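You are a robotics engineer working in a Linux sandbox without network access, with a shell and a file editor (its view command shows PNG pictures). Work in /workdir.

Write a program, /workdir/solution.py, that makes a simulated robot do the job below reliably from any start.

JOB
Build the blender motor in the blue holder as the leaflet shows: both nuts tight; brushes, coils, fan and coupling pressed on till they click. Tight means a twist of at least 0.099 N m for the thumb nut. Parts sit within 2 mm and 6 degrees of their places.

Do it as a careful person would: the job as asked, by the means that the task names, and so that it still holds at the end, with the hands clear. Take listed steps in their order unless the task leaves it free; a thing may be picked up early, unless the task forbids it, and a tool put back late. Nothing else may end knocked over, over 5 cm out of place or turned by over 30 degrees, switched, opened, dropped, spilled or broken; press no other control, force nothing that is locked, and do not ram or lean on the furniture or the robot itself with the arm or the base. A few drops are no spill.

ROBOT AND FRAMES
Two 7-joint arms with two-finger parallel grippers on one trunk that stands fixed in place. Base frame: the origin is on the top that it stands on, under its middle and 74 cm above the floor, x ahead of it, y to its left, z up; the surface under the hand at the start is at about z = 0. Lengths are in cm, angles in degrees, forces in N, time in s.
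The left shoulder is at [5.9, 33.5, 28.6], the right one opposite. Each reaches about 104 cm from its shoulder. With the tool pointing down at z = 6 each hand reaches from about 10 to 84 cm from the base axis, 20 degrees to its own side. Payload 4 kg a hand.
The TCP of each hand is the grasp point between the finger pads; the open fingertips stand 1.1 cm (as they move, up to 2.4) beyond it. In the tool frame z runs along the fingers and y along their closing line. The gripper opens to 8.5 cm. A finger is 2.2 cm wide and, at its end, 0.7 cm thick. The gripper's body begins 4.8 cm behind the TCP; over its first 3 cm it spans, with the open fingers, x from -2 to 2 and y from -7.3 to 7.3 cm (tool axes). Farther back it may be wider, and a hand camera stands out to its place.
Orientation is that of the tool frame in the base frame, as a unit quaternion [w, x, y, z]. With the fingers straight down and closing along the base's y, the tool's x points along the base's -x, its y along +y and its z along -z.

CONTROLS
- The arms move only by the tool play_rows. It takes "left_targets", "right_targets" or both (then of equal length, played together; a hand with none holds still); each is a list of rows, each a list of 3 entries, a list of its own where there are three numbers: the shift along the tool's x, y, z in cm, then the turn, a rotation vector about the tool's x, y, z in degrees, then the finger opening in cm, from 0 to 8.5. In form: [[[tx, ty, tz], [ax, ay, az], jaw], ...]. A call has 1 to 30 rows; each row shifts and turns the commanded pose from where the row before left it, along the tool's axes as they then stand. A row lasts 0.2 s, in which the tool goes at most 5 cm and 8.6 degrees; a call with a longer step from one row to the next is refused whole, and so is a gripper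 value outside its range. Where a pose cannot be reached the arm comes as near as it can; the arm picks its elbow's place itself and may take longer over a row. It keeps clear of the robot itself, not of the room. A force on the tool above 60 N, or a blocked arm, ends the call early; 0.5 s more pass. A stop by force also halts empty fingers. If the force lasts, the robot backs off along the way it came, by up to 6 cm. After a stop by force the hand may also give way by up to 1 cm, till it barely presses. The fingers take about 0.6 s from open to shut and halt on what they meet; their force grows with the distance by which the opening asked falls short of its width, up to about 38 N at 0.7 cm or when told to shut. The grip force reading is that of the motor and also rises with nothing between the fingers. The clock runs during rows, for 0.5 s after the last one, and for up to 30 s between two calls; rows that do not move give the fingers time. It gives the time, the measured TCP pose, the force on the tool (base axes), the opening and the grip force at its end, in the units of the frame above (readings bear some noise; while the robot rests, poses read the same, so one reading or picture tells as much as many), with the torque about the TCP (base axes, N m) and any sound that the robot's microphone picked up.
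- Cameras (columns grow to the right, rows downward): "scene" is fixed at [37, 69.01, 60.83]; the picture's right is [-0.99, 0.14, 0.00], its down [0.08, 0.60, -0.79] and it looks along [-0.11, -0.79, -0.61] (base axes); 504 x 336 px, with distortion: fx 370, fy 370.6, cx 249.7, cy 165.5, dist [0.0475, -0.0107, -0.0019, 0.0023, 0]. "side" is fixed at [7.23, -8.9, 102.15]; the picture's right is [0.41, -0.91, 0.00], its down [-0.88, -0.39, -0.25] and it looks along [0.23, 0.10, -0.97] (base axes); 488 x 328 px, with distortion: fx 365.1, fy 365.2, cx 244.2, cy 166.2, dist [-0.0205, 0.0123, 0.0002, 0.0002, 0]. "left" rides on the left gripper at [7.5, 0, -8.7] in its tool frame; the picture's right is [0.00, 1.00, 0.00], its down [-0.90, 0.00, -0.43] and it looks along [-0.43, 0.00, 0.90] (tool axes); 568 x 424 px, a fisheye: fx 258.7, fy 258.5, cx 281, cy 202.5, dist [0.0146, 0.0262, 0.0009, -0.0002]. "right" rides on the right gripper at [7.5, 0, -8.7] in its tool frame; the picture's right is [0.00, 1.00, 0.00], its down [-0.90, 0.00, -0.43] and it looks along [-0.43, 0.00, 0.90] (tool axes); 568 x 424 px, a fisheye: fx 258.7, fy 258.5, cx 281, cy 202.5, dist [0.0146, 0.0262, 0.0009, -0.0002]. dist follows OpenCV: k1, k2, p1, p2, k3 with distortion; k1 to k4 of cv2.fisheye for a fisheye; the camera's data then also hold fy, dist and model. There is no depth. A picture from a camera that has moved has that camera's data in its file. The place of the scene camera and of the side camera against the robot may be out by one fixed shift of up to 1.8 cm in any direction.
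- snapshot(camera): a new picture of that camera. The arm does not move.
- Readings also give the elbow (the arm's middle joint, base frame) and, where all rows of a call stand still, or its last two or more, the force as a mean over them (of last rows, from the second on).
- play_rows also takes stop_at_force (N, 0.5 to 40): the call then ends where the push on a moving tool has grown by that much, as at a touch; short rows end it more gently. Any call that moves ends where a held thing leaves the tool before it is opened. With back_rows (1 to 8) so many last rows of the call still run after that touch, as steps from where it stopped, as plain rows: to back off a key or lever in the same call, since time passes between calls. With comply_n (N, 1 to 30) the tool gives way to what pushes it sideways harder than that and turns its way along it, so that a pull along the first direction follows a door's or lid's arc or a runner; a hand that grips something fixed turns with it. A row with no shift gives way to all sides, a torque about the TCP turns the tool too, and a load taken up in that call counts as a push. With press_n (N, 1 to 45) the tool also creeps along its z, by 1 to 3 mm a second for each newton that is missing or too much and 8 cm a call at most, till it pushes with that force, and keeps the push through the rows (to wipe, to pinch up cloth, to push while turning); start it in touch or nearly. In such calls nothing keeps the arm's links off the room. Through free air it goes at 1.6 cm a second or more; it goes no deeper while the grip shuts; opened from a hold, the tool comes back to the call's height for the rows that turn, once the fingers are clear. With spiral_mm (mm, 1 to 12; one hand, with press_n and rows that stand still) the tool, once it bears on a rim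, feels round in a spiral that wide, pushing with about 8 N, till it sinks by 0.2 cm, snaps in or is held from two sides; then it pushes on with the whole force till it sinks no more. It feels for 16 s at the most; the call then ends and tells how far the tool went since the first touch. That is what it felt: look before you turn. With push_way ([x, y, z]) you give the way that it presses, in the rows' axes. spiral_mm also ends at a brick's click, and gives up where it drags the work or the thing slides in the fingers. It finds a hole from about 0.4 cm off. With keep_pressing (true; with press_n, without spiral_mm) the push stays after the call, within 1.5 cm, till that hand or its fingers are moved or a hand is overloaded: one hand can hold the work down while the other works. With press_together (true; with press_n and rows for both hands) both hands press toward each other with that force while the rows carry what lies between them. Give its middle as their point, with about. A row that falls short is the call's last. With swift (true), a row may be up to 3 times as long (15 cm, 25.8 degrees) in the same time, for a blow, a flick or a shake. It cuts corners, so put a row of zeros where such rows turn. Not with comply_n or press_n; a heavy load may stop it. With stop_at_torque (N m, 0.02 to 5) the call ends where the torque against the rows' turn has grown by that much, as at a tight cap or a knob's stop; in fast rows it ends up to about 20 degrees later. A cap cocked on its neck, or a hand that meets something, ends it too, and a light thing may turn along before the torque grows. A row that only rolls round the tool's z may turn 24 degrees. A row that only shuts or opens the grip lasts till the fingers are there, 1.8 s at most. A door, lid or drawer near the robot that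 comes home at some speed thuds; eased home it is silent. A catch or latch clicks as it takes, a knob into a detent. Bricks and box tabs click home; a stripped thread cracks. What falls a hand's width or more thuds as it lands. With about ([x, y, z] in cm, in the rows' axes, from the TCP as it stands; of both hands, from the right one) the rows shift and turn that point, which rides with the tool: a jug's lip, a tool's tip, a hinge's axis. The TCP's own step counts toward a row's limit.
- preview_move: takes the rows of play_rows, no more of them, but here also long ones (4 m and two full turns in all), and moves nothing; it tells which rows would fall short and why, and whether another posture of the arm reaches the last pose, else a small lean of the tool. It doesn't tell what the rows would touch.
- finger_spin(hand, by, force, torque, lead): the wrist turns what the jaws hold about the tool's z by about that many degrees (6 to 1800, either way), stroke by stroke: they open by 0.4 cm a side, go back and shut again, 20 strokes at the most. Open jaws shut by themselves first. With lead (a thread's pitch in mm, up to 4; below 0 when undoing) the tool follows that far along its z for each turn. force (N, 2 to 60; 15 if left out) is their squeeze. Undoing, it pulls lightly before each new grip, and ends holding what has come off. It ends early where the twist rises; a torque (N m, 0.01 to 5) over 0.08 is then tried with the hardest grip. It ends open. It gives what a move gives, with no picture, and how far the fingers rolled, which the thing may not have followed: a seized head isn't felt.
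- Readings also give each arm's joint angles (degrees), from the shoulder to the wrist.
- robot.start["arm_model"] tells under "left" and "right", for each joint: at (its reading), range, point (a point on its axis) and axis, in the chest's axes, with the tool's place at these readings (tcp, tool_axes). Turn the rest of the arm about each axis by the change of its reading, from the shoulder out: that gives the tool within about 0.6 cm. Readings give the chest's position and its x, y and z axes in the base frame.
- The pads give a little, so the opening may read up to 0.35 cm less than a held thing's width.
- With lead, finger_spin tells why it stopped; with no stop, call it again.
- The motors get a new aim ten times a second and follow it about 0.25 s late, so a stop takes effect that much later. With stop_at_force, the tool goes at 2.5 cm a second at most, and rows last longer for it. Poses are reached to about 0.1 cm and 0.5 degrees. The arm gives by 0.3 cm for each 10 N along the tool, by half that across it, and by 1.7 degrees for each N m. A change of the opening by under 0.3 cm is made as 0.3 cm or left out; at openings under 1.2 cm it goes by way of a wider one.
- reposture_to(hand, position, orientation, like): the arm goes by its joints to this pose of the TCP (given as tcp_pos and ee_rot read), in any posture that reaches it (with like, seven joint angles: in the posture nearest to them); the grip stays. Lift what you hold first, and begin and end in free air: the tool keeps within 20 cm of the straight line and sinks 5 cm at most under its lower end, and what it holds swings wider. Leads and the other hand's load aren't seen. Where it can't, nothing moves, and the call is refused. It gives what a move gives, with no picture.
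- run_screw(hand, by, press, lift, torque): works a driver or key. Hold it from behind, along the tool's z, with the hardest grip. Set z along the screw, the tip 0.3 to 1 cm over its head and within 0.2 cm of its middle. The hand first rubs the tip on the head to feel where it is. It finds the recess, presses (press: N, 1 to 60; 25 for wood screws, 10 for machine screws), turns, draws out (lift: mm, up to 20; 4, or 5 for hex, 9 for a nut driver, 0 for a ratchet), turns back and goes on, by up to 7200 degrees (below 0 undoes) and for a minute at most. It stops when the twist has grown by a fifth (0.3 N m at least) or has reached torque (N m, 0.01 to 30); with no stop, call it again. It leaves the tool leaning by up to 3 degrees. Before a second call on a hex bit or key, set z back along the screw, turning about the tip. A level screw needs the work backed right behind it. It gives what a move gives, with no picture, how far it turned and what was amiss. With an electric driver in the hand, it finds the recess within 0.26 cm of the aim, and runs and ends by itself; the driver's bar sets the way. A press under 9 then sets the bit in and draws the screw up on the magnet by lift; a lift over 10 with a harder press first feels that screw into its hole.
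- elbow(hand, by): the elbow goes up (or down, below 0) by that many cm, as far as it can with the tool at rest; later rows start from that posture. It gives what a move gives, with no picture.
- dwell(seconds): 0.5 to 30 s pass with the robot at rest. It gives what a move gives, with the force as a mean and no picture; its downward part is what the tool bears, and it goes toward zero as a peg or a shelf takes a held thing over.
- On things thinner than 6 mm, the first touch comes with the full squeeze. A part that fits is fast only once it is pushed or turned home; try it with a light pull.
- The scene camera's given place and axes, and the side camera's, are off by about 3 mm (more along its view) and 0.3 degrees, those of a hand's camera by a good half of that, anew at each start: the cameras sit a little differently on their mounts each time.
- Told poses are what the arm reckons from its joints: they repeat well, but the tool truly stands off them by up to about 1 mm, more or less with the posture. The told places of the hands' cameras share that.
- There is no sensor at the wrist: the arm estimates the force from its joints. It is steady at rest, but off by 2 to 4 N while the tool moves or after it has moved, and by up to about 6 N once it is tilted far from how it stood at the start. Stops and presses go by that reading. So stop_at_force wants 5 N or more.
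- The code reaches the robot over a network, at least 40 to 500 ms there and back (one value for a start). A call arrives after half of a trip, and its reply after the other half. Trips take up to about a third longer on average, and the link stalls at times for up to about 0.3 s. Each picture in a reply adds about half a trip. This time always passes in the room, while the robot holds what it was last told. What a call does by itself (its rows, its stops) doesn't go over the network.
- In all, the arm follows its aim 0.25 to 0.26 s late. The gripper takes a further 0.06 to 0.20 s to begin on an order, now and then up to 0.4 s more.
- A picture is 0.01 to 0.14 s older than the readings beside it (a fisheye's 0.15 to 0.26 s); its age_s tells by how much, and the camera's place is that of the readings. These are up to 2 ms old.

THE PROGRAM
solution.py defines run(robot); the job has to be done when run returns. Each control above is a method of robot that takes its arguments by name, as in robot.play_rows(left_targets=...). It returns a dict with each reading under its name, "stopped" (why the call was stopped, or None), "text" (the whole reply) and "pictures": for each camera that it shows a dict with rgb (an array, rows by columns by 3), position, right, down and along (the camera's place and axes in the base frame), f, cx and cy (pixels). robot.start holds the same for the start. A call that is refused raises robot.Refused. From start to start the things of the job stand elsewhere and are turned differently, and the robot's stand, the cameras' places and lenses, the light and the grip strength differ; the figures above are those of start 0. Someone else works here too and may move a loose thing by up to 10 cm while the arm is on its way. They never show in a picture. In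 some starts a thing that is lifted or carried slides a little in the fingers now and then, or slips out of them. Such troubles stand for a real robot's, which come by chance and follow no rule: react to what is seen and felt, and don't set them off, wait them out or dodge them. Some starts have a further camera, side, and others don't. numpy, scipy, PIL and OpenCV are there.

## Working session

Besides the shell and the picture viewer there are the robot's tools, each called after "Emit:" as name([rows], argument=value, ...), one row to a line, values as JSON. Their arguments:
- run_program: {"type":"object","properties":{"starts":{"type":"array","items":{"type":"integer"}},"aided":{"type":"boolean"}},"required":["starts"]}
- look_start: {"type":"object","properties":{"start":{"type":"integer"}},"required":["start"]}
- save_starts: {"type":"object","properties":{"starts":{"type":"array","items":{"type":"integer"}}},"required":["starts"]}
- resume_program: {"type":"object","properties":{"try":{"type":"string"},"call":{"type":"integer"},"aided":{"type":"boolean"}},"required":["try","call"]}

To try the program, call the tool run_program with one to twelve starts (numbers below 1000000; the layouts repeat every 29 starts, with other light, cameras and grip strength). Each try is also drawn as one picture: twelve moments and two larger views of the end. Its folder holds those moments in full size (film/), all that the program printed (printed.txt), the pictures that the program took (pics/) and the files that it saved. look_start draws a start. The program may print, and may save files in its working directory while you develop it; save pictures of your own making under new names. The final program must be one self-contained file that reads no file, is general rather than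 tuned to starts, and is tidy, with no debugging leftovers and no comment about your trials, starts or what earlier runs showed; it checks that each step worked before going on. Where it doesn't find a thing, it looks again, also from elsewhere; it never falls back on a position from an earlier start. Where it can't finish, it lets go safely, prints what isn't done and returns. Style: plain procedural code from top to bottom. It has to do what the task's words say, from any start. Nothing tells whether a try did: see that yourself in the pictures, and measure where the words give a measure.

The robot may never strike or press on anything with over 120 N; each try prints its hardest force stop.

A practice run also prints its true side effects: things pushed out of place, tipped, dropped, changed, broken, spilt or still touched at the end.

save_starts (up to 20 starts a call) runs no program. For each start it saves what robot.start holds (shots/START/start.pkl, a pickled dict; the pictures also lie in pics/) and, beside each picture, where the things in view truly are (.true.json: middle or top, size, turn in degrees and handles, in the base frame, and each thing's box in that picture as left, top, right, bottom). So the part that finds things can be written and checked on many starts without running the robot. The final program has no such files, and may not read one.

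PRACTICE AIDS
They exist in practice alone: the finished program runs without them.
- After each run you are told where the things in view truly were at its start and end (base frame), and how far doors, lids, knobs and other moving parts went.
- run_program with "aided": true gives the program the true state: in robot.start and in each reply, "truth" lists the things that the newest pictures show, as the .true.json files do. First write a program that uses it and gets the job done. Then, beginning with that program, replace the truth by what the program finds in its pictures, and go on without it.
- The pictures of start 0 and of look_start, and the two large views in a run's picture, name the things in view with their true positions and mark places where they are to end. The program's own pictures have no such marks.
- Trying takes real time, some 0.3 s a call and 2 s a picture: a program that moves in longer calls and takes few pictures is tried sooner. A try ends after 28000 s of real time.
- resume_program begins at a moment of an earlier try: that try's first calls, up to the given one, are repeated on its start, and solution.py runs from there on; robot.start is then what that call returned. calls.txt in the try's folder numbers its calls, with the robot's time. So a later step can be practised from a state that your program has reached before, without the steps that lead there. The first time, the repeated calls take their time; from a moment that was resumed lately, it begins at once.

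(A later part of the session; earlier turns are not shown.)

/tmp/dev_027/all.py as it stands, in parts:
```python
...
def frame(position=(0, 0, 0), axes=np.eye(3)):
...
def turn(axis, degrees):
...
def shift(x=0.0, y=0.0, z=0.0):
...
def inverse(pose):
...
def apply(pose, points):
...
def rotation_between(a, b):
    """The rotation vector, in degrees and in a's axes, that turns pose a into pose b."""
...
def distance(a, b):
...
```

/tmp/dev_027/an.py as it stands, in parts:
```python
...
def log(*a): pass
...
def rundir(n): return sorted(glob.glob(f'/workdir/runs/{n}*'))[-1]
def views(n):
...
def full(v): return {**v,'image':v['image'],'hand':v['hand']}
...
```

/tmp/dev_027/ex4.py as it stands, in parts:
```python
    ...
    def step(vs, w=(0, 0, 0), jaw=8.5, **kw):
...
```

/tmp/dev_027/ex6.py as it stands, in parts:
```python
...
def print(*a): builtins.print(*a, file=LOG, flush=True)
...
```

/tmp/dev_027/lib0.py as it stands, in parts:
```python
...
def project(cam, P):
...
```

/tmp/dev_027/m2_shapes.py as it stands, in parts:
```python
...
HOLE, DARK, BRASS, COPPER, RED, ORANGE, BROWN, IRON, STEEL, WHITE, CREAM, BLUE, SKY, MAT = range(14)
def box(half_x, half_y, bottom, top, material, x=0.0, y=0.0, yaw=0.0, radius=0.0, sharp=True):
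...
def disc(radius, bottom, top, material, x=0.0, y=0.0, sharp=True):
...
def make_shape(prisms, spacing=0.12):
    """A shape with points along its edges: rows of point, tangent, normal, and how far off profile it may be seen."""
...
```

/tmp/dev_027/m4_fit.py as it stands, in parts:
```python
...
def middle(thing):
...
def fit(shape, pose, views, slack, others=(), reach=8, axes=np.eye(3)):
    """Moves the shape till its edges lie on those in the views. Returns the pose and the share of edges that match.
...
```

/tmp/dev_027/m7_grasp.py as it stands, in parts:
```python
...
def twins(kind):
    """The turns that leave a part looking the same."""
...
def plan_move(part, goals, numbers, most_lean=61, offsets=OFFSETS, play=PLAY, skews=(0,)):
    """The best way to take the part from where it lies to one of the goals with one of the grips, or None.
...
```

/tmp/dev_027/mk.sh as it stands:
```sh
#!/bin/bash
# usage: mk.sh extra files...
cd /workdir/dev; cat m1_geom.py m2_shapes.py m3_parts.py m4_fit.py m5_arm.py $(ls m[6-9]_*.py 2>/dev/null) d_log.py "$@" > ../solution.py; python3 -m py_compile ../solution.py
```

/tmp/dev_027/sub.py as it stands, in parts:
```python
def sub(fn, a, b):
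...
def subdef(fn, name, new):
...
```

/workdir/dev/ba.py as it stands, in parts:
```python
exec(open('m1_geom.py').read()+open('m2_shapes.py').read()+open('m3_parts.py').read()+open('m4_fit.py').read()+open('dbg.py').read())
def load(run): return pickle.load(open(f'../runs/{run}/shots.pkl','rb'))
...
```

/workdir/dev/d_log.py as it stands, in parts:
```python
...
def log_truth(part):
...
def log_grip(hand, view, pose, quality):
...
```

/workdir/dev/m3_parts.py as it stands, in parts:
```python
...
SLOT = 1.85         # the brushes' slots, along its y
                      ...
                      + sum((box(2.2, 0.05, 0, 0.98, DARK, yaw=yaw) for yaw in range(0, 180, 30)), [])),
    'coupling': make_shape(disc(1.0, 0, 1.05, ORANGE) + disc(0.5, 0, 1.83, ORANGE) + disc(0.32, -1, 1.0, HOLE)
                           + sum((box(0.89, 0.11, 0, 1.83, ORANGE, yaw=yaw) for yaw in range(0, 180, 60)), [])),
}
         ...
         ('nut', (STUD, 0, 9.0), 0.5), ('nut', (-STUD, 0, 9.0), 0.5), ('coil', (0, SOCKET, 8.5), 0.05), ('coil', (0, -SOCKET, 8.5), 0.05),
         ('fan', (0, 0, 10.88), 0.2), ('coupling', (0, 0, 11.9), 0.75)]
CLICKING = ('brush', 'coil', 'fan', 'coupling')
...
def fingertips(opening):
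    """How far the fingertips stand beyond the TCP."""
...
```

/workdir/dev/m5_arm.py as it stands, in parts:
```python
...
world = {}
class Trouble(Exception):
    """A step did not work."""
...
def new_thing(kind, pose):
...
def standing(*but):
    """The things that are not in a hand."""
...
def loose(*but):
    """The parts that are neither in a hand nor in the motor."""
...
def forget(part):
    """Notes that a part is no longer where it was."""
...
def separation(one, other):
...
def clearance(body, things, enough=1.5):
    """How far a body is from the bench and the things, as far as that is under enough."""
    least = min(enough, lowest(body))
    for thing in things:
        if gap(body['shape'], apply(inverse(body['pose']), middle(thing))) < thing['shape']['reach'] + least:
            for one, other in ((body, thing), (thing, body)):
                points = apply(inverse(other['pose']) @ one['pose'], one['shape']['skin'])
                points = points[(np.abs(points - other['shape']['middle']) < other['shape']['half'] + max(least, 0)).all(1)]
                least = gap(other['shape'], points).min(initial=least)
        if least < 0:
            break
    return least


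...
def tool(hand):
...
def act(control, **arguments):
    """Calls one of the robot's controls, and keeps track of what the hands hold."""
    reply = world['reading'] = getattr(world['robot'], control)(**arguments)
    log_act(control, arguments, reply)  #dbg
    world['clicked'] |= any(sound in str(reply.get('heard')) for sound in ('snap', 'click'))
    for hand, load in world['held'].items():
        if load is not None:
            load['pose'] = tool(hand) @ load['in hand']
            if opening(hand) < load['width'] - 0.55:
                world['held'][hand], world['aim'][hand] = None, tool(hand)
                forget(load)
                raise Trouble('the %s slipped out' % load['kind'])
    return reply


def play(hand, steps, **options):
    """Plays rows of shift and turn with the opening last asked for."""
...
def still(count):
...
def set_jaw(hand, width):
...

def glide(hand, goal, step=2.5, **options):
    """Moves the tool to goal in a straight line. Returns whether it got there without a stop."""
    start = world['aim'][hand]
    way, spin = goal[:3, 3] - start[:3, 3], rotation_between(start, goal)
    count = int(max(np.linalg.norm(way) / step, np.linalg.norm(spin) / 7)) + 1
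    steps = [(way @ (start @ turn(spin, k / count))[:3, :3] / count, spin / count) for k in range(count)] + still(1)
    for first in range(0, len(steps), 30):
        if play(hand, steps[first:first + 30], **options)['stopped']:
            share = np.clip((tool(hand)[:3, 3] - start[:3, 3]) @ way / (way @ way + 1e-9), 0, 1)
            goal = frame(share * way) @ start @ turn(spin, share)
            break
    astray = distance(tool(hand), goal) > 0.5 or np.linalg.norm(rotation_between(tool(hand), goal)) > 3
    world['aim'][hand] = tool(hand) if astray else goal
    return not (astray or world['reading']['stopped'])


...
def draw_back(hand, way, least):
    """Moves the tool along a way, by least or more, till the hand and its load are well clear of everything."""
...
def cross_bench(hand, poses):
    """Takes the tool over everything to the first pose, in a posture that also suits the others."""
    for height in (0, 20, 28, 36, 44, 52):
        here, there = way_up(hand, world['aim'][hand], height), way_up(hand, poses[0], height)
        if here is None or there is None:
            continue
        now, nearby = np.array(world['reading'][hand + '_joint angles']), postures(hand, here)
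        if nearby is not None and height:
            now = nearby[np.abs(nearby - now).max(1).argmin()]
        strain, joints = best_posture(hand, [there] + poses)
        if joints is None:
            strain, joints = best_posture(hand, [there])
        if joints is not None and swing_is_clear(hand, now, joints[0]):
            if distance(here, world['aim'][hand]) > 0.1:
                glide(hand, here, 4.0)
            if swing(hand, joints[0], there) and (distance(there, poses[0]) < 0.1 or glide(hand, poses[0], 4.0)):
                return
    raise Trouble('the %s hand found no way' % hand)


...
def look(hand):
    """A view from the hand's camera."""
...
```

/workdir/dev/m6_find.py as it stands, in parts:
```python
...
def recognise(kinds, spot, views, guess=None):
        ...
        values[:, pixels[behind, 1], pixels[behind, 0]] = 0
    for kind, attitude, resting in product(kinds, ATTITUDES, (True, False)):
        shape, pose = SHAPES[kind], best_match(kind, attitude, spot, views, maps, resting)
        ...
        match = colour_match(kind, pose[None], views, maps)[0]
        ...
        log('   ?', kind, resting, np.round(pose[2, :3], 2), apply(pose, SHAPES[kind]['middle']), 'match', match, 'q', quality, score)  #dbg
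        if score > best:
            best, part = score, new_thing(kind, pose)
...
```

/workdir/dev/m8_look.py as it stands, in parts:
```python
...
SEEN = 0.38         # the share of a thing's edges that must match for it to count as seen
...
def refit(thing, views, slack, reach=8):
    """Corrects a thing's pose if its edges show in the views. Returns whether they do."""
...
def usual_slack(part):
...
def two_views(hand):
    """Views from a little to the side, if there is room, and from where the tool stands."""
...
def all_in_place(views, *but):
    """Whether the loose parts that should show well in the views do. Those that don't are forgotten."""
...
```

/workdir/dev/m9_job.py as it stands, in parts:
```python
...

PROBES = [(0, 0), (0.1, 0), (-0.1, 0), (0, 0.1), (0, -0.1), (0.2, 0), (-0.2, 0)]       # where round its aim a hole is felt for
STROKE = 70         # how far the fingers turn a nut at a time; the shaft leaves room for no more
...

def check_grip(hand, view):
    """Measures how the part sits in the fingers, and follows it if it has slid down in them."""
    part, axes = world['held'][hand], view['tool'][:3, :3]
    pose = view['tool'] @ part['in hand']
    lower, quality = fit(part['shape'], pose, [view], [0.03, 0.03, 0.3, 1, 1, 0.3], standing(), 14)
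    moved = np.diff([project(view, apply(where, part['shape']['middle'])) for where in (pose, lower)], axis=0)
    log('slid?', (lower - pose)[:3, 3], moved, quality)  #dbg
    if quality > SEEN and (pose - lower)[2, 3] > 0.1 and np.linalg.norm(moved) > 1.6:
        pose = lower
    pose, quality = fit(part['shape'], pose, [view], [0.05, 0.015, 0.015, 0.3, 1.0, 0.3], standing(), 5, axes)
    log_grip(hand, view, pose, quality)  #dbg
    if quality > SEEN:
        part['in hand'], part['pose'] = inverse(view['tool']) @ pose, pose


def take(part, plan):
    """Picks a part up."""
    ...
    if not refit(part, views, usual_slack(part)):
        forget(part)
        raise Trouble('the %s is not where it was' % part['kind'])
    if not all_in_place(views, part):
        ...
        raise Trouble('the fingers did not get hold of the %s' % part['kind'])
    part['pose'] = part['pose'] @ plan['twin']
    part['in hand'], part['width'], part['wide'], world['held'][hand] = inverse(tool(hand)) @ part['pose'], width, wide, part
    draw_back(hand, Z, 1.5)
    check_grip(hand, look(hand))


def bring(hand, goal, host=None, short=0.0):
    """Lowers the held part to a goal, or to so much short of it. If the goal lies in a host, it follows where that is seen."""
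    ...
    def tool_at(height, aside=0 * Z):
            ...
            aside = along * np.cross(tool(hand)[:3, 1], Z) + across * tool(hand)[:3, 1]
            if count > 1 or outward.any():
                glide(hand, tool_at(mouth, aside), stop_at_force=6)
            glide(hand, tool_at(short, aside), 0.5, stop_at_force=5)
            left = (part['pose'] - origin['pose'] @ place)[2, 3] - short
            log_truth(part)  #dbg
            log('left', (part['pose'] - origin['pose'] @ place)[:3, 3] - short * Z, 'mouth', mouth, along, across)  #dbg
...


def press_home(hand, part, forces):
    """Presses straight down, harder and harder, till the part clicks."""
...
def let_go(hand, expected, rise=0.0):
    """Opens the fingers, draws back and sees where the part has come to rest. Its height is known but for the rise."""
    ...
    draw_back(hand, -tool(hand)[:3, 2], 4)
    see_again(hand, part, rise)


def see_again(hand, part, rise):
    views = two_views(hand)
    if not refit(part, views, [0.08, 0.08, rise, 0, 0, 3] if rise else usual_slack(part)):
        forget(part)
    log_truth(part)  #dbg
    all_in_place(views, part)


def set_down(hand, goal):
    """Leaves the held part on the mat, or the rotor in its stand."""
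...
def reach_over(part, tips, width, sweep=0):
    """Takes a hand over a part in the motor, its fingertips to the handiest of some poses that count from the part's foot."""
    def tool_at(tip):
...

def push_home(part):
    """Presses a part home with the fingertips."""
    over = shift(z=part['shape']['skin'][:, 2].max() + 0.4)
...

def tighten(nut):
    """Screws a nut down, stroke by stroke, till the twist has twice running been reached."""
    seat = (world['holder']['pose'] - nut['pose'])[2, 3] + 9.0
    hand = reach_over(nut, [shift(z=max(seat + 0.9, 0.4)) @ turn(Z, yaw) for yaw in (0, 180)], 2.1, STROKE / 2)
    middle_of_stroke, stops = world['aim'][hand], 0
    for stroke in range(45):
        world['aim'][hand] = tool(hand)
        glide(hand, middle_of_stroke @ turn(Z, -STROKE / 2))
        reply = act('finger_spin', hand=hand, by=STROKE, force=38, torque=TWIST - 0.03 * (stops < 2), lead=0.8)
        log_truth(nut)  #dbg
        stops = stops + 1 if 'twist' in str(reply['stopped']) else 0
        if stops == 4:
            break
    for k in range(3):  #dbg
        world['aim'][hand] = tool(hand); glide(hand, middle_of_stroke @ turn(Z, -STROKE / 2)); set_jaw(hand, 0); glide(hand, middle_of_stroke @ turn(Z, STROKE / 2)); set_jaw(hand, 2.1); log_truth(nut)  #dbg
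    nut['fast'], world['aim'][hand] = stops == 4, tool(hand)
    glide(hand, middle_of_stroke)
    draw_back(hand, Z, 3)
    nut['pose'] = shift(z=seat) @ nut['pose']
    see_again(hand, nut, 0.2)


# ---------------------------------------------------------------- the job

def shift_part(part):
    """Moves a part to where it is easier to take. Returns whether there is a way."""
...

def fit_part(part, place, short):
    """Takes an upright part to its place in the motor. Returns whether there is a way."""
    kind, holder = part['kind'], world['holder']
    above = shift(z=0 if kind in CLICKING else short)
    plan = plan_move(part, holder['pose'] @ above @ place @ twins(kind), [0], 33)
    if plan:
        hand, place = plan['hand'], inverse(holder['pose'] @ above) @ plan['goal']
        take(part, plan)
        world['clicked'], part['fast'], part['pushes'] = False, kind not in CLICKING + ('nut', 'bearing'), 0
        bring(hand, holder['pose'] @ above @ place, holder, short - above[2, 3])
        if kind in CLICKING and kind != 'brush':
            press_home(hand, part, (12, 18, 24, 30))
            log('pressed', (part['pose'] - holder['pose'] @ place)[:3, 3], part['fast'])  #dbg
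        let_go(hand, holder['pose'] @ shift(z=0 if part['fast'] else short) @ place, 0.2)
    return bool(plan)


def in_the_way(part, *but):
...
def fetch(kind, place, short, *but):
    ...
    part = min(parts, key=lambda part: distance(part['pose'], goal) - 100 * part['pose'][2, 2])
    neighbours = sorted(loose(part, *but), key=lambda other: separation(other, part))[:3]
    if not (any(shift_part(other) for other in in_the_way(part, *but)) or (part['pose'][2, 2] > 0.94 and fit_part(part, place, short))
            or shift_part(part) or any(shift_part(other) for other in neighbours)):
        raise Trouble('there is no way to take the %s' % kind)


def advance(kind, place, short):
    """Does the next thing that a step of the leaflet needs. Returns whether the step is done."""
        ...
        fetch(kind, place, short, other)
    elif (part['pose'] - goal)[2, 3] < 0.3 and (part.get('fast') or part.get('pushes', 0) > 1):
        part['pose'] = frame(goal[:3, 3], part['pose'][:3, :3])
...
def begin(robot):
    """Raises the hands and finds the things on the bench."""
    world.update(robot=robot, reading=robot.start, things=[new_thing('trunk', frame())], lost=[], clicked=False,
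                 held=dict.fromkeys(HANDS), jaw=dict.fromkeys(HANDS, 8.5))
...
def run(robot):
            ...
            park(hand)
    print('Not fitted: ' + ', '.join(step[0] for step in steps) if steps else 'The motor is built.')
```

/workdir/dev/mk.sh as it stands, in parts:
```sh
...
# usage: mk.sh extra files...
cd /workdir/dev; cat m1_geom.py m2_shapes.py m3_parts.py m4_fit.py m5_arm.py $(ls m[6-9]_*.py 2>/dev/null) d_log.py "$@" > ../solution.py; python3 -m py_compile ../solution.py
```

View /tmp/v.png

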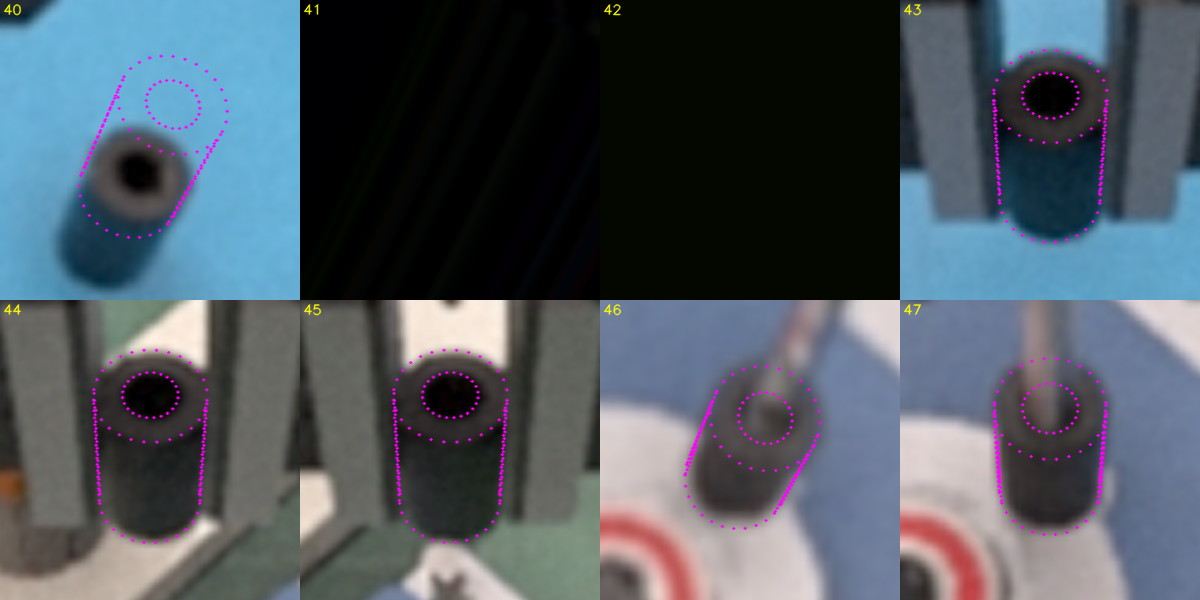

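```bash
cd /workdir/dev; sed -n '850,884p' ../runs/030_start2/log.txt | grep -v "view\|present" | sed 's/  */ /g; s/array//g' | cut -c1-210 | tail -18; sed -n '2036,2052p' ../runs/030_start2/log.txt | grep -v "view\|present" | sed 's/  */ /g; s/array//g' | cut -c1-210
```

```text
 . 539 t830 play l 5 [65.77 13.36 6. ] F [ 0. 0. -0.] w 2.6 0.0 
 . 540 t831 play l 2 [66.36 14.38 5.08] F [ 1. 0. -1.] w 2.6 0.1 
 . 541 t833 play l 3 [69.79 12.48 5.05] F [ 1. -1. 0.] w 2.6 0.1 
 . 543 t834 play l 3 [66.34 14.32 5.09] F [ 1. -2. -0.] w 2.6 0.1 
fit brush [112, 113] [69.36 19.64 0.6 ] moved [ 0.02 -0.08 0. ] [-0.06 0. 0. ] q 0.647
 . 545 t835 play l 2 [66.93 15.3 4.19] F [-0. -1. -0.] w 2.6 0.0 
 . 546 t837 play l 3 {'stop_at_force': 8} [68.04 17.36 2.32] F [ 1. -2. 2.] w 2.6 0.1 
fit brush [112, 113, 114] [69.35 19.64 0.6 ] moved [-0. 0. 0.] [ 0.01 0. -0. ] q 0.617
 . 548 t839 play l 2 [68.06 17.37 2.34] F [ 1. -1. 0.] w 1.72 36.7 
 . 549 t840 play l 3 [68.07 17.36 3.77] F [ 0. -1. -1.] w 1.72 36.5 
slid? [-0.01 0.01 -0.03] [[-0.34 0.2 ]] 0.639
grip brush 115 moved [-0.01 0. -0. ] q 0.625 | wide [ 0. -0.01 0.02] [0. 2.63 0.01] q 0.686 | true [ 0.01 -0.01 0.07] 90
 . 551 t842 play l 6 [68.06 17.37 19.98] F [ 0. 0. -0.] w 1.72 36.5 
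 . 552 t845 repo l 0 [56.89 24.31 12.53] F [-0. 0. 0.] w 1.72 37.0 [ 16 50 2 66 9 81 -81] 
 . 553 t846 repo l 0 [54.91 23.44 13.18] F [-1. 1. -0.] w 0.0 29.8 [ 9 46 -1 72 -2 77 -72] stopped (left hand): the held thing left the tool; the commanded pose is now the measured one heard: thud | stopped (le
forget brush [54.15 23.2 10.79]
TROUBLE the brush slipped out
=== step brush 4 call 553
 . 1329 t2421 play l 3 [35.42 3.84 7.05] F [ 0. -1. -2.] w 2.44 0.0 
fit coil [241, 242] [34.1 6.08 0.61] moved [-0.01 0.03 -0. ] [ 0.19 0. -0. ] q 0.598
 . 1331 t2422 play l 2 [35.06 4.13 5.58] F [-1. 0. -2.] w 2.44 0.0 
 . 1332 t2424 play l 3 {'stop_at_force': 8} [34.52 4.58 2.65] F [ 1. -1. -2.] w 2.44 0.1 
fit coil [241, 242, 243] [34.1 6.08 0.61] moved [ 0. -0. -0.] [-0.11 0. -0. ] q 0.466
 . 1334 t2426 play l 2 [34.53 4.57 2.69] F [ 1. -1. -0.] w 2.12 37.2 
 . 1335 t2427 play l 3 [34.49 4.51 5.19] F [-0. -1. -2.] w 2.12 36.3 
slid? [0.02 0.02 0.02] [[-0.49 0.25]] 0.303
grip coil 244 moved [-0.01 -0.01 -0. ] q 0.231 | wide [-0.11 -0.03 0.08] [-0.02 0.13 0.01] q 0.286 | true [-0.04 -0.15 0.01] 91
 . 1337 t2429 play l 5 [34.46 4.56 20.06] F [-0. 0. -2.] w 1.76 18.1 
 . 1338 t2429 repo l 0 [34.46 4.55 20.03] F [-0. 0. -2.] w 0.0 26.1 [ 37 30 -9 89 2 76 -11] stopped (left hand): the held thing left the tool; the commanded pose is now the measured one heard: thud | stopped (l
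forget coil [33.32 5.29 17.94]
TROUBLE the coil slipped out
```

```bash
cd /workdir/dev; cat > /tmp/ed.py <<'E'
from sub import *
subdef('m5_arm.py','glide','''def glide(hand, goal, step=2.5, **options):
    """Moves the tool to goal in a straight line. Returns whether it got there without a stop."""
    start = world['aim'][hand]
    way, spin = goal[:3, 3] - start[:3, 3], rotation_between(start, goal)
    count = int(max(np.linalg.norm(way) / step, np.linalg.norm(spin) / 7)) + 1
    steps = [(way @ (start @ turn(spin, k / count))[:3, :3] / count, spin / count) for k in range(count)] + still(1)
    stopped = any(play(hand, steps[first:first + 30], **options)['stopped'] for first in range(0, len(steps), 30))
    arrived = not stopped and distance(tool(hand), goal) < 0.5 and np.linalg.norm(rotation_between(tool(hand), goal)) < 3
    world['aim'][hand] = goal if arrived else tool(hand)
    return arrived
''')
sub('m5_arm.py',"    world['clicked'] |= any(sound in str(reply.get('heard')) for sound in ('snap', 'click'))","    world['clicks'] += sum(str(reply.get('heard')).count(sound) for sound in ('snap', 'click'))")
sub('m5_arm.py',"        if least < 0:\n            break","        if least < -0.3:\n            break")
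sub('m5_arm.py',"(0, 20, 28, 36, 44, 52)","(0, 9, 14, 20, 28, 36, 44, 52)")
sub('m3_parts.py',"""make_shape(disc(1.0, 0, 1.05, ORANGE) + disc(0.5, 0, 1.83, ORANGE) + disc(0.32, -1, 1.0, HOLE)
                           + sum((box(0.89, 0.11, 0, 1.83, ORANGE, yaw=yaw) for yaw in range(0, 180, 60)), [])),""","make_shape(disc(1.0, 0, 1.05, ORANGE) + disc(0.85, 0.5, 1.83, ORANGE, sharp=False) + disc(0.32, -1, 1.0, HOLE)),")
sub('m6_find.py',"        if score > best:","        if score > best and match > 0:")
E
python3 /tmp/ed.py; cat sub.py; python3 - <<'E'
exec(open('an.py').read())
import itertools
# coupling & fan fit quality with new model, wrong yaws
for run,ids in (('030_start13',None),('030_start7',None),('030_start1',None)):
    V=views(run); byid={v['id']:v for v in V}
    import re
    for l in open(rundir(run)+'/log.txt'):
        m=re.match(r'fit (coupling|fan) \[(.*?)\] \[(.*?)\].* q (.*)',l)
        if m and len(m[2].split(','))==2:
            vs=[full(byid[int(i)]) for i in m[2].split(',')]
            T=[new_thing(k,p) for k,p in vs[-1]['things']]
            me=[t for t in T if t['kind']==m[1]][0]; oth=[t for t in T if t is not me]
            pose=frame(np.array(m[3].split(),float),me['pose'][:3,:3])
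            res=[fit(me['shape'],pose@turn(Z,y),vs,[0.1,0.1,0.2*(pose[2,3]>5),0,0,4],oth) for y in ((0,8,15) if m[1]=='fan' else (0,))]
            print(run,m[1],m[3],m[4],[(np.round(p[:3,3]-pose[:3,3],2).tolist(),round(q,2)) for p,q in res])
E
```

```text
def sub(fn, a, b):
    s=open(fn).read(); assert s.count(a)==1, (fn, s.count(a), a); open(fn,'w').write(s.replace(a,b,1))
def subdef(fn, name, new):
    import re
    s=open(fn).read(); m=re.search(r'^def %s\(.*?(?=^\n\n|\Z)'%name, s, re.S|re.M); assert m,(fn,name)
    open(fn,'w').write(s[:m.start()]+new.strip('\n')+'\n'+s[m.end():])
030_start13 fan 74.38 -0.71  0.4  0.783 [([-0.0, 0.0, 0.0], np.float64(0.78)), ([-0.0, 0.0, 0.0], np.float64(0.78)), ([-0.0, 0.0, 0.0], np.float64(0.78))]
030_start13 fan 55.    9.97 11.01 0.736 [([-0.0, -0.0, 0.0], np.float64(0.74)), ([-0.0, -0.0, 0.0], np.float64(0.74)), ([-0.0, -0.0, 0.0], np.float64(0.74))]
030_start13 coupling 24.01 -2.21  0.4  0.752 [([0.0, -0.0, -0.0], np.float64(0.75))]
030_start13 coupling 55.19  9.87 12.47 0.344 [([0.06, -0.03, 0.06], np.float64(0.37))]
030_start7 fan 66.34 -1.95  0.4  0.622 [([0.0, -0.0, 0.0], np.float64(0.62)), ([0.0, -0.0, 0.0], np.float64(0.62)), ([0.0, -0.0, 0.0], np.float64(0.62))]
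030_start7 fan 45.02 10.03 10.98 0.609 [([0.0, 0.0, 0.0], np.float64(0.61)), ([0.0, 0.0, 0.0], np.float64(0.61)), ([0.0, 0.0, 0.0], np.float64(0.61))]
030_start7 coupling 14.08 -2.22  0.4  0.772 [([-0.0, 0.0, 0.0], np.float64(0.77))]
030_start7 coupling 45.08 10.07 12.05 0.556 [([0.0, -0.0, -0.0], np.float64(0.55))]
030_start1 fan 74.38 -0.71  0.4  0.783 [([-0.0, 0.0, 0.0], np.float64(0.78)), ([-0.0, 0.0, 0.0], np.float64(0.78)), ([-0.0, 0.0, 0.0], np.float64(0.78))]
030_start1 fan 55.    9.97 11.01 0.736 [([-0.0, -0.0, 0.0], np.float64(0.74)), ([-0.0, -0.0, 0.0], np.float64(0.74)), ([-0.0, -0.0, 0.0], np.float64(0.74))]
030_start1 coupling 24.01 -2.21  0.4  0.752 [([0.0, -0.0, -0.0], np.float64(0.75))]
030_start1 coupling 55.19  9.87 12.47 0.344 [([0.06, -0.03, 0.06], np.float64(0.37))]Traceback (most recent call last):
  File "/tmp/ed.py", line 1, in <module>
    from sub import *
ModuleNotFoundError: No module named 'sub'
```

```bash
cd /workdir/dev; PYTHONPATH=. python3 /tmp/ed.py; sed -i "s|^def rundir(n): .*|def rundir(n): return f'/workdir/runs/{n}' if os.path.isdir(f'/workdir/runs/{n}') else sorted(glob.glob(f'/workdir/runs/{n}*'))[-1]|" an.py; cat > t6.py <<'E'
exec(open('an.py').read())
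import re
for run in ('030_start13','030_start7','030_start1'):
    V=views(run); byid={v['id']:v for v in V}
    for l in open(rundir(run)+'/log.txt'):
        m=re.match(r'fit (coupling) \[(.*?)\] \[(.*?)\].* q (.*)',l)
        if m and len(m[2].split(','))==2:
            vs=[full(byid[int(i)]) for i in m[2].split(',')]
            T=[new_thing(k,p) for k,p in vs[-1]['things']]
            me=[t for t in T if t['kind']==m[1]][0]; oth=[t for t in T if t is not me]
            pose=frame(np.array(m[3].split(),float),me['pose'][:3,:3])
            res=[fit(me['shape'],shift(z=dz)@pose,vs,[0.1,0.1,0.2*(pose[2,3]>5),0,0,4],oth) for dz in ((0,-0.2,0.2) if pose[2,3]>5 else (0,))]
            print(run,m[1],m[3],m[4],[(np.round(p[:3,3]-pose[:3,3],2).tolist(),round(float(q),2)) for p,q in res])
        m=re.match(r'grip (coupling) (\d+) .*? q (.*?) ',l)
        if m:
            v=full(byid[int(m[2])]); T=[new_thing(k,p) for k,p in v['things']]
            me=[t for t in T if t['kind']==m[1]][0]; oth=[t for t in T if t is not me]
            p,q=fit(me['shape'],me['pose'],[v],[0.05, 0.015, 0.015, 0.3, 1.0, 0.3],oth,5,v['tool'][:3,:3])
            print('   grip',m[3],np.round((p-me['pose'])[:3,3]@v['tool'][:3,:3],2),round(q,2))
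E
python3 t6.py
```

```text
030_start13 coupling 24.01 -2.21  0.4  0.752 [([0.0, 0.01, -0.0], 0.8)]
   grip 0.375 [-0.05 -0.01 -0.  ] 0.46
   grip 0.395 [-0.05 -0.01 -0.  ] 0.49
030_start13 coupling 55.19  9.87 12.47 0.344 [([0.05, -0.01, 0.17], 0.51), ([0.04, 0.01, 0.12], 0.47), ([0.06, -0.01, 0.24], 0.51)]
030_start7 coupling 14.08 -2.22  0.4  0.772 [([0.01, 0.01, 0.0], 0.86)]
   grip 0.358 [-0.02  0.   -0.  ] 0.71
   grip 0.344 [-0.03 -0.   -0.  ] 0.52
030_start7 coupling 45.08 10.07 12.05 0.556 [([0.01, -0.0, 0.01], 0.8), ([0.0, 0.0, -0.0], 0.81), ([0.02, -0.01, 0.04], 0.81)]
030_start1 coupling 18.71 -2.76  0.4  0.701 [([0.01, 0.02, 0.0], 0.8)]
   grip 0.541 [-0.04 -0.01 -0.  ] 0.55
   grip 0.585 [-0.01 -0.    0.  ] 0.49
030_start1 coupling 49.95  5.05 11.84 0.671 [([-0.0, 0.01, -0.01], 0.82), ([-0.01, 0.02, -0.03], 0.82), ([0.0, 0.01, 0.01], 0.82)]
```

```bash
cd /workdir/dev; cat > r4.py <<'E'
import re,glob,sys,numpy as np
from collections import defaultdict
np.set_printoptions(precision=3,suppress=True)
D=defaultdict(list); D2=defaultdict(list)
for d in sorted(sum((glob.glob('/workdir/runs/%s*'%a) for a in sys.argv[1:]),[])):
    n=0
    for l in open(d+'/log.txt'):
        if re.match(r'fit (.*?) \[\d+, \d+, \d+\] ',l): n=0
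        m=re.match(r'grip (.*?) \d+ moved \[(.*?)\] q (\S+) .*true \[(.*?)\] (\d+)',l)
        if m:
            n+=1; mv=np.array(m[2].split(),float); t=np.array(m[4].split(),float)
            if abs(t).max()<0.2 and float(m[3])>0.38 and n<3: (D if n==1 else D2)[m[1]+(' up' if int(m[5])<10 else ' lying')].append(np.r_[mv[0],t])
for name,DD in (('first',D),('second',D2)):
  print(name)
  for k,v in sorted(DD.items()):
    v=np.array(v); print('  %-18s n=%2d moved x %+.3f±%.3f  true'%(k,len(v),v[:,0].mean(),v[:,0].std()),v[:,1:].mean(0),'±',v[:,1:].std(0),'corr %.2f'%np.corrcoef(v[:,0],v[:,1])[0,1])
  v=np.concatenate(list(DD.values())); print('  all',v.mean(0),v.std(0),np.corrcoef(v[:,0],v[:,1])[0,1])
E
python3 r4.py 029 030 2>/dev/null
```

```text
first
  bearing up         n=12 moved x -0.033±0.019  true [ 0.043  0.018 -0.024] ± [0.037 0.036 0.037] corr 0.17
  bridge up          n= 4 moved x -0.007±0.013  true [ 0.037 -0.015  0.013] ± [0.051 0.034 0.019] corr 0.99
  brush lying        n=19 moved x -0.024±0.029  true [-0.003 -0.004 -0.007] ± [0.049 0.05  0.034] corr 0.08
  brush up           n=12 moved x -0.025±0.019  true [ 0.034  0.014 -0.045] ± [0.043 0.049 0.042] corr 0.18
  coil lying         n= 8 moved x -0.041±0.018  true [-0.015 -0.015  0.019] ± [0.064 0.059 0.017] corr 0.32
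  coil up            n=17 moved x -0.038±0.016  true [ 0.012  0.013 -0.032] ± [0.024 0.048 0.032] corr -0.20
  long spacer up     n=16 moved x -0.020±0.016  true [ 0.036  0.015 -0.001] ± [0.043 0.038 0.029] corr 0.43
  nut up             n= 8 moved x -0.030±0.020  true [-0.006  0.009 -0.006] ± [0.028 0.042 0.023] corr 0.31
  plate up           n= 8 moved x +0.002±0.024  true [ 0.034  0.016 -0.001] ± [0.053 0.03  0.033] corr 0.57
  rotor up           n= 8 moved x +0.004±0.021  true [-0.074  0.008 -0.006] ± [0.037 0.044 0.033] corr -0.15
  short spacer up    n=16 moved x -0.013±0.013  true [0.016 0.011 0.009] ± [0.031 0.039 0.019] corr 0.11
  stator up          n= 8 moved x -0.009±0.022  true [ 0.043  0.003 -0.01 ] ± [0.039 0.023 0.044] corr 0.82
  all [-0.022  0.014  0.008 -0.01 ] [0.024 0.05  0.044 0.036] 0.12817317503604092
second
  bearing up         n=12 moved x -0.002±0.009  true [ 0.076  0.006 -0.04 ] ± [0.042 0.028 0.023] corr -0.26
  bridge up          n= 4 moved x -0.003±0.004  true [ 0.045  0.005 -0.005] ± [0.046 0.03  0.03 ] corr 0.95
  brush lying        n= 5 moved x -0.004±0.005  true [0.052 0.02  0.008] ± [0.038 0.046 0.095] corr -0.28
  brush up           n=25 moved x +0.004±0.038  true [ 0.054 -0.009 -0.026] ± [0.047 0.055 0.051] corr 0.61
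  coil lying         n= 3 moved x -0.003±0.012  true [ 0.073  0.003 -0.003] ± [0.025 0.029 0.021] corr 0.79
  coil up            n=20 moved x -0.046±0.088  true [ 0.071  0.012 -0.053] ± [0.049 0.045 0.041] corr 0.46
  long spacer up     n=15 moved x -0.002±0.007  true [ 0.057  0.011 -0.004] ± [0.041 0.037 0.027] corr -0.27
  nut up             n= 8 moved x -0.003±0.007  true [ 0.021  0.034 -0.039] ± [0.046 0.045 0.039] corr -0.15
  plate up           n= 8 moved x +0.000±0.000  true [ 0.045  0.022 -0.016] ± [0.047 0.014 0.039] corr nan
  rotor up           n= 8 moved x +0.011±0.013  true [-0.084  0.005 -0.021] ± [0.023 0.05  0.029] corr 0.27
  short spacer up    n=16 moved x -0.005±0.012  true [ 0.038  0.009 -0.003] ± [0.033 0.032 0.031] corr -0.15
  stator up          n= 8 moved x +0.015±0.033  true [ 0.025 -0.026  0.031] ± [0.043 0.047 0.039] corr 0.47
  all [-0.006  0.044  0.006 -0.02 ] [0.043 0.056 0.044 0.047] 0.10360447619497928
```

```bash
cd /workdir/dev; cp -r /workdir/dev /tmp/dev_030; cat > /tmp/ed.py <<'E'
from sub import *
f='m9_job.py'
s=open(f).read(); a=s.index('PROBES ='); b=s.index('\n\n\ndef check_grip')
open(f,'w').write(s[:a]+'''# Where round its aim a hole is felt for: along the fingers' faces, and across them.
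PROBES = [(0, 0), (0.11, 0), (-0.11, 0), (0.05, 0.1), (-0.05, -0.1), (-0.05, 0.1), (0.05, -0.1),
          (0.18, 0.1), (-0.18, -0.1), (-0.18, 0.1), (0.18, -0.1), (0, 0.2), (0, -0.2)]
PRESSES = (12, 18, 24, 30, 35, 40, 45)      # N, with which a part is pressed in turn till it clicks
STROKE = 70         # how far the fingers turn a nut at a time; the shaft leaves room for no more
TWIST = 0.13        # N m, which a nut must bear to count as tight'''+s[b:])
subdef(f,'check_grip','''def check_grip(hand, view):
    """Follows the held part if the view shows that it has slid down in the fingers."""
    part = world['held'][hand]
    pose = view['tool'] @ part['in hand']
    lower, quality = fit(part['shape'], pose, [view], [0.03, 0.03, 0.3, 1, 1, 0.3], standing(), 14)
    drop, pixels = (pose - lower)[2, 3], np.diff([project(view, apply(where, part['shape']['middle'])) for where in (pose, lower)], axis=0)
    log('slid?', (lower - pose)[:3, 3], pixels, quality)  #dbg
    log_grip(hand, view, pose, quality)  #dbg
    if quality > SEEN and drop > 0.1 and np.linalg.norm(pixels) > 1.6:
        part['pose'] = shift(z=-drop) @ pose
        part['in hand'] = inverse(view['tool']) @ part['pose']
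''')
sub(f,'''    part['pose'] = part['pose'] @ plan['twin']
    part['in hand'], part['width'], part['wide'], world['held'][hand] = inverse(tool(hand)) @ part['pose'], width, wide, part
    draw_back(hand, Z, 1.5)
    check_grip(hand, look(hand))
''','''    # The closing fingers square the part up and centre it between them.
    off_aim = (inverse(tool(hand)) @ part['pose'] @ hold)[:3, 3] * [1, 0, 1]
    part.update({'in hand': frame(off_aim) @ inverse(plan['hold']), 'width': width, 'wide': wide, 'clicked': False, 'pushes': 0})
    world['held'][hand], world['clicks'] = part, 0
    draw_back(hand, Z, 1.5)
''')
sub(f,'''            left = (part['pose'] - origin['pose'] @ place)[2, 3] - short
''','''            if host and part['kind'] == 'coupling':
                # It binds as soon as it meets the shaft, so only a push shows whether it is going on.
                press(hand, PRESSES[:2])
            left = (part['pose'] - origin['pose'] @ place)[2, 3] - short
''')
sub(f,"            if count > 1 or outward.any():\n                glide(hand, tool_at(mouth, aside), stop_at_force=6)","            if aside.any() or outward.any():\n                glide(hand, tool_at(mouth, aside), stop_at_force=6)")
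subdef(f,'press_home','''def press(hand, forces):
    """Presses straight down with one force after the other, till something clicks."""
    start = world['aim'][hand]
    for force in forces:
        if not world['clicks']:
            now = tool(hand)
            back = ((start - now)[:3, 3] * [1, 1, 0]) @ now[:3, :3], rotation_between(now, start)
            play(hand, [back] + still(5), press_n=force, push_way=(-now[2, :3]).tolist())
            if world['held'][hand]: log_truth(world['held'][hand])  #dbg
    world['aim'][hand] = tool(hand)
''')
subdef(f,'see_again','''def see_again(hand, part, rise):
    """Looks where a part has come to rest, unless a click has told that."""
    if not part.get('clicked'):
        views = two_views(hand)
        if not refit(part, views, [0.08, 0.08, rise, 0, 0, 3] if rise else usual_slack(part)):
            forget(part)
        all_in_place(views, part)
    log_truth(part)  #dbg
''')
subdef(f,'push_home','''def push_home(part, other):
    """Presses a part home with the fingertips. If it is a brush, the other one may click with it."""
    over = shift(z=part['shape']['skin'][:, 2].max() + 0.4)
    if part['kind'] == 'brush':
        # The plate rocks under one brush alone. So there is a finger on each, and the one on this brush is a little lower.
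        side = np.sign(apply(inverse(world['holder']['pose']), middle(part))[1])
        hand = reach_over(part, [over @ shift(y=-side * SLOT) @ turn(X, -side * 2.5) @ turn(Z, yaw) for yaw in (0, 180)], 3.1)
    else:
        hand = reach_over(part, [over @ turn(Z, yaw) for yaw in range(0, 360, 90)], 1.3 if part['kind'] in ('fan', 'bearing') else 0)
    world['clicks'] = 0
    press(hand, PRESSES if part['kind'] in CLICKING else (8,))
    part['clicked'], part['pushes'] = world['clicks'] > 0, part.get('pushes', 0) + 1
    if other is not None and world['clicks'] > 1:
        other['clicked'] = True
    draw_back(hand, Z, 3)
    see_again(hand, part, 0.2)
''')
subdef(f,'tighten','''def tighten(nut):
    """Screws a nut down till it has twice running borne the twist, and ends with a stroke as hard as the fingers can make it."""
    seat = (world['holder']['pose'] - nut['pose'])[2, 3] + 9.0
    hand = reach_over(nut, [shift(z=max(seat + 0.9, 0.4)) @ turn(Z, yaw) for yaw in (0, 180)], 2.1, STROKE / 2)
    middle_of_stroke, stops = world['aim'][hand], 0

    def stroke(torque):
        glide(hand, middle_of_stroke @ turn(Z, -STROKE / 2))
        reply = act('finger_spin', hand=hand, by=STROKE, force=38, torque=torque, lead=0.8)
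        log_truth(nut)  #dbg
        world['aim'][hand] = tool(hand)
        return 'twist' in str(reply['stopped'])

    for _ in range(45):
        stops = stops + 1 if stroke(TWIST) else 0
        if stops == 2:
            stroke(2 * TWIST)
            break
    for k in range(2):  #dbg
        glide(hand, middle_of_stroke @ turn(Z, -STROKE / 2)); set_jaw(hand, 0); glide(hand, middle_of_stroke @ turn(Z, STROKE / 2)); set_jaw(hand, 2.1); log_truth(nut); world['aim'][hand] = tool(hand)  #dbg
    nut['tight'], nut['pose'] = stops == 2, shift(z=seat) @ nut['pose']
    glide(hand, middle_of_stroke)
    draw_back(hand, Z, 3)
    see_again(hand, nut, 0.2)
''')
subdef(f,'fit_part','''def fit_part(part, place, short):
    """Takes an upright part to its place in the motor. Returns whether there is a way."""
    kind, holder = part['kind'], world['holder']
    above = shift(z=0 if kind in CLICKING else short)
    plan = plan_move(part, holder['pose'] @ above @ place @ twins(kind), [0], 33)
    if plan:
        hand, place = plan['hand'], inverse(holder['pose'] @ above) @ plan['goal']
        take(part, plan)
        bring(hand, holder['pose'] @ above @ place, holder, short - above[2, 3])
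        if kind in CLICKING and kind != 'brush':
            press(hand, PRESSES)
            log('pressed', (part['pose'] - holder['pose'] @ place)[:3, 3], world['clicks'])  #dbg
        part['clicked'], seat = kind in CLICKING and world['clicks'] > 0, holder['pose'] @ place
        stays_up = kind in CLICKING + ('nut',) and not part['clicked']
        let_go(hand, shift(z=stays_up * max((part['pose'] - seat)[2, 3], 0)) @ seat, 0.2)
    return bool(plan)
''')
sub(f,'''    neighbours = sorted(loose(part, *but), key=lambda other: separation(other, part))[:3]
''','''    neighbours = [other for other in sorted(loose(part, *but), key=lambda other: separation(other, part)) if separation(other, part) < 6]
''')
sub(f,'''        raise Trouble('there is no way to take the %s' % kind)''','''        forget(part)
        raise Trouble('there is no way to take the %s' % kind)''')
sub(f,'''def advance(''','''def seated(part, goal):
    """Whether a part has clicked, or else is down at its goal and has been tightened or pushed as its kind needs."""
    pushes = 2 if part['kind'] in CLICKING else int(part['kind'] == 'bearing')
    worked = part.get('tight') if part['kind'] == 'nut' else part.get('pushes', 0) >= pushes
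    return part.get('clicked') or (worked and (part['pose'] - goal)[2, 3] < 0.3)


def advance(''')
sub(f,"    elif (part['pose'] - goal)[2, 3] < 0.3 and (part.get('fast') or part.get('pushes', 0) > 1):","    elif seated(part, goal):")
sub(f,"        push_home(part)\n","        push_home(part, other)\n")
sub(f,"lost=[], clicked=False,","lost=[], clicks=0,")
sub(f,"""    print('Not fitted: ' + ', '.join(step[0] for step in steps) if steps else 'The motor is built.')""",
"""    faults = ['the %s is not fitted' % kind for kind, _, _ in steps]
    faults += ['the %s did not click' % part['kind'] for part in world['things'] if 'place' in part and part['kind'] in CLICKING and not part.get('clicked')]
    print('Not done: ' + '; '.join(faults) if faults else 'The motor is built.')""")
sub('m3_parts.py',"('coupling', (0, 0, 11.9), 0.75)","('coupling', (0, 0, 11.9), 0.55)")
E
PYTHONPATH=. python3 /tmp/ed.py && ./mk.sh && python3 p1.py 2>&1 | tail -5
```

```text
70 coil [ 22. -33.]: l 2 g1 t90 o0.5 c0.99 p0.9 > l 12 g0 t60 o-0.2 c0.53 p0.9 >  1s
71 brush [63. 21.]: l 2 g2 t-90 o0.0 c0.99 p0.9 > l 13 g1 t-38 o0.5 c0.56 p0.9 >  1s
71 brush [49. 13.]: r 11 g1 t60 o0.5 c0.81 p0.9 >  0s
71 coil [ 28. -10.]: l 12 g0 t60 o-0.2 c0.53 p0.9 >  0s
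71 coil [ 20. -12.]: l 12 g0 t60 o-0.2 c0.53 p0.9 >  0s
```

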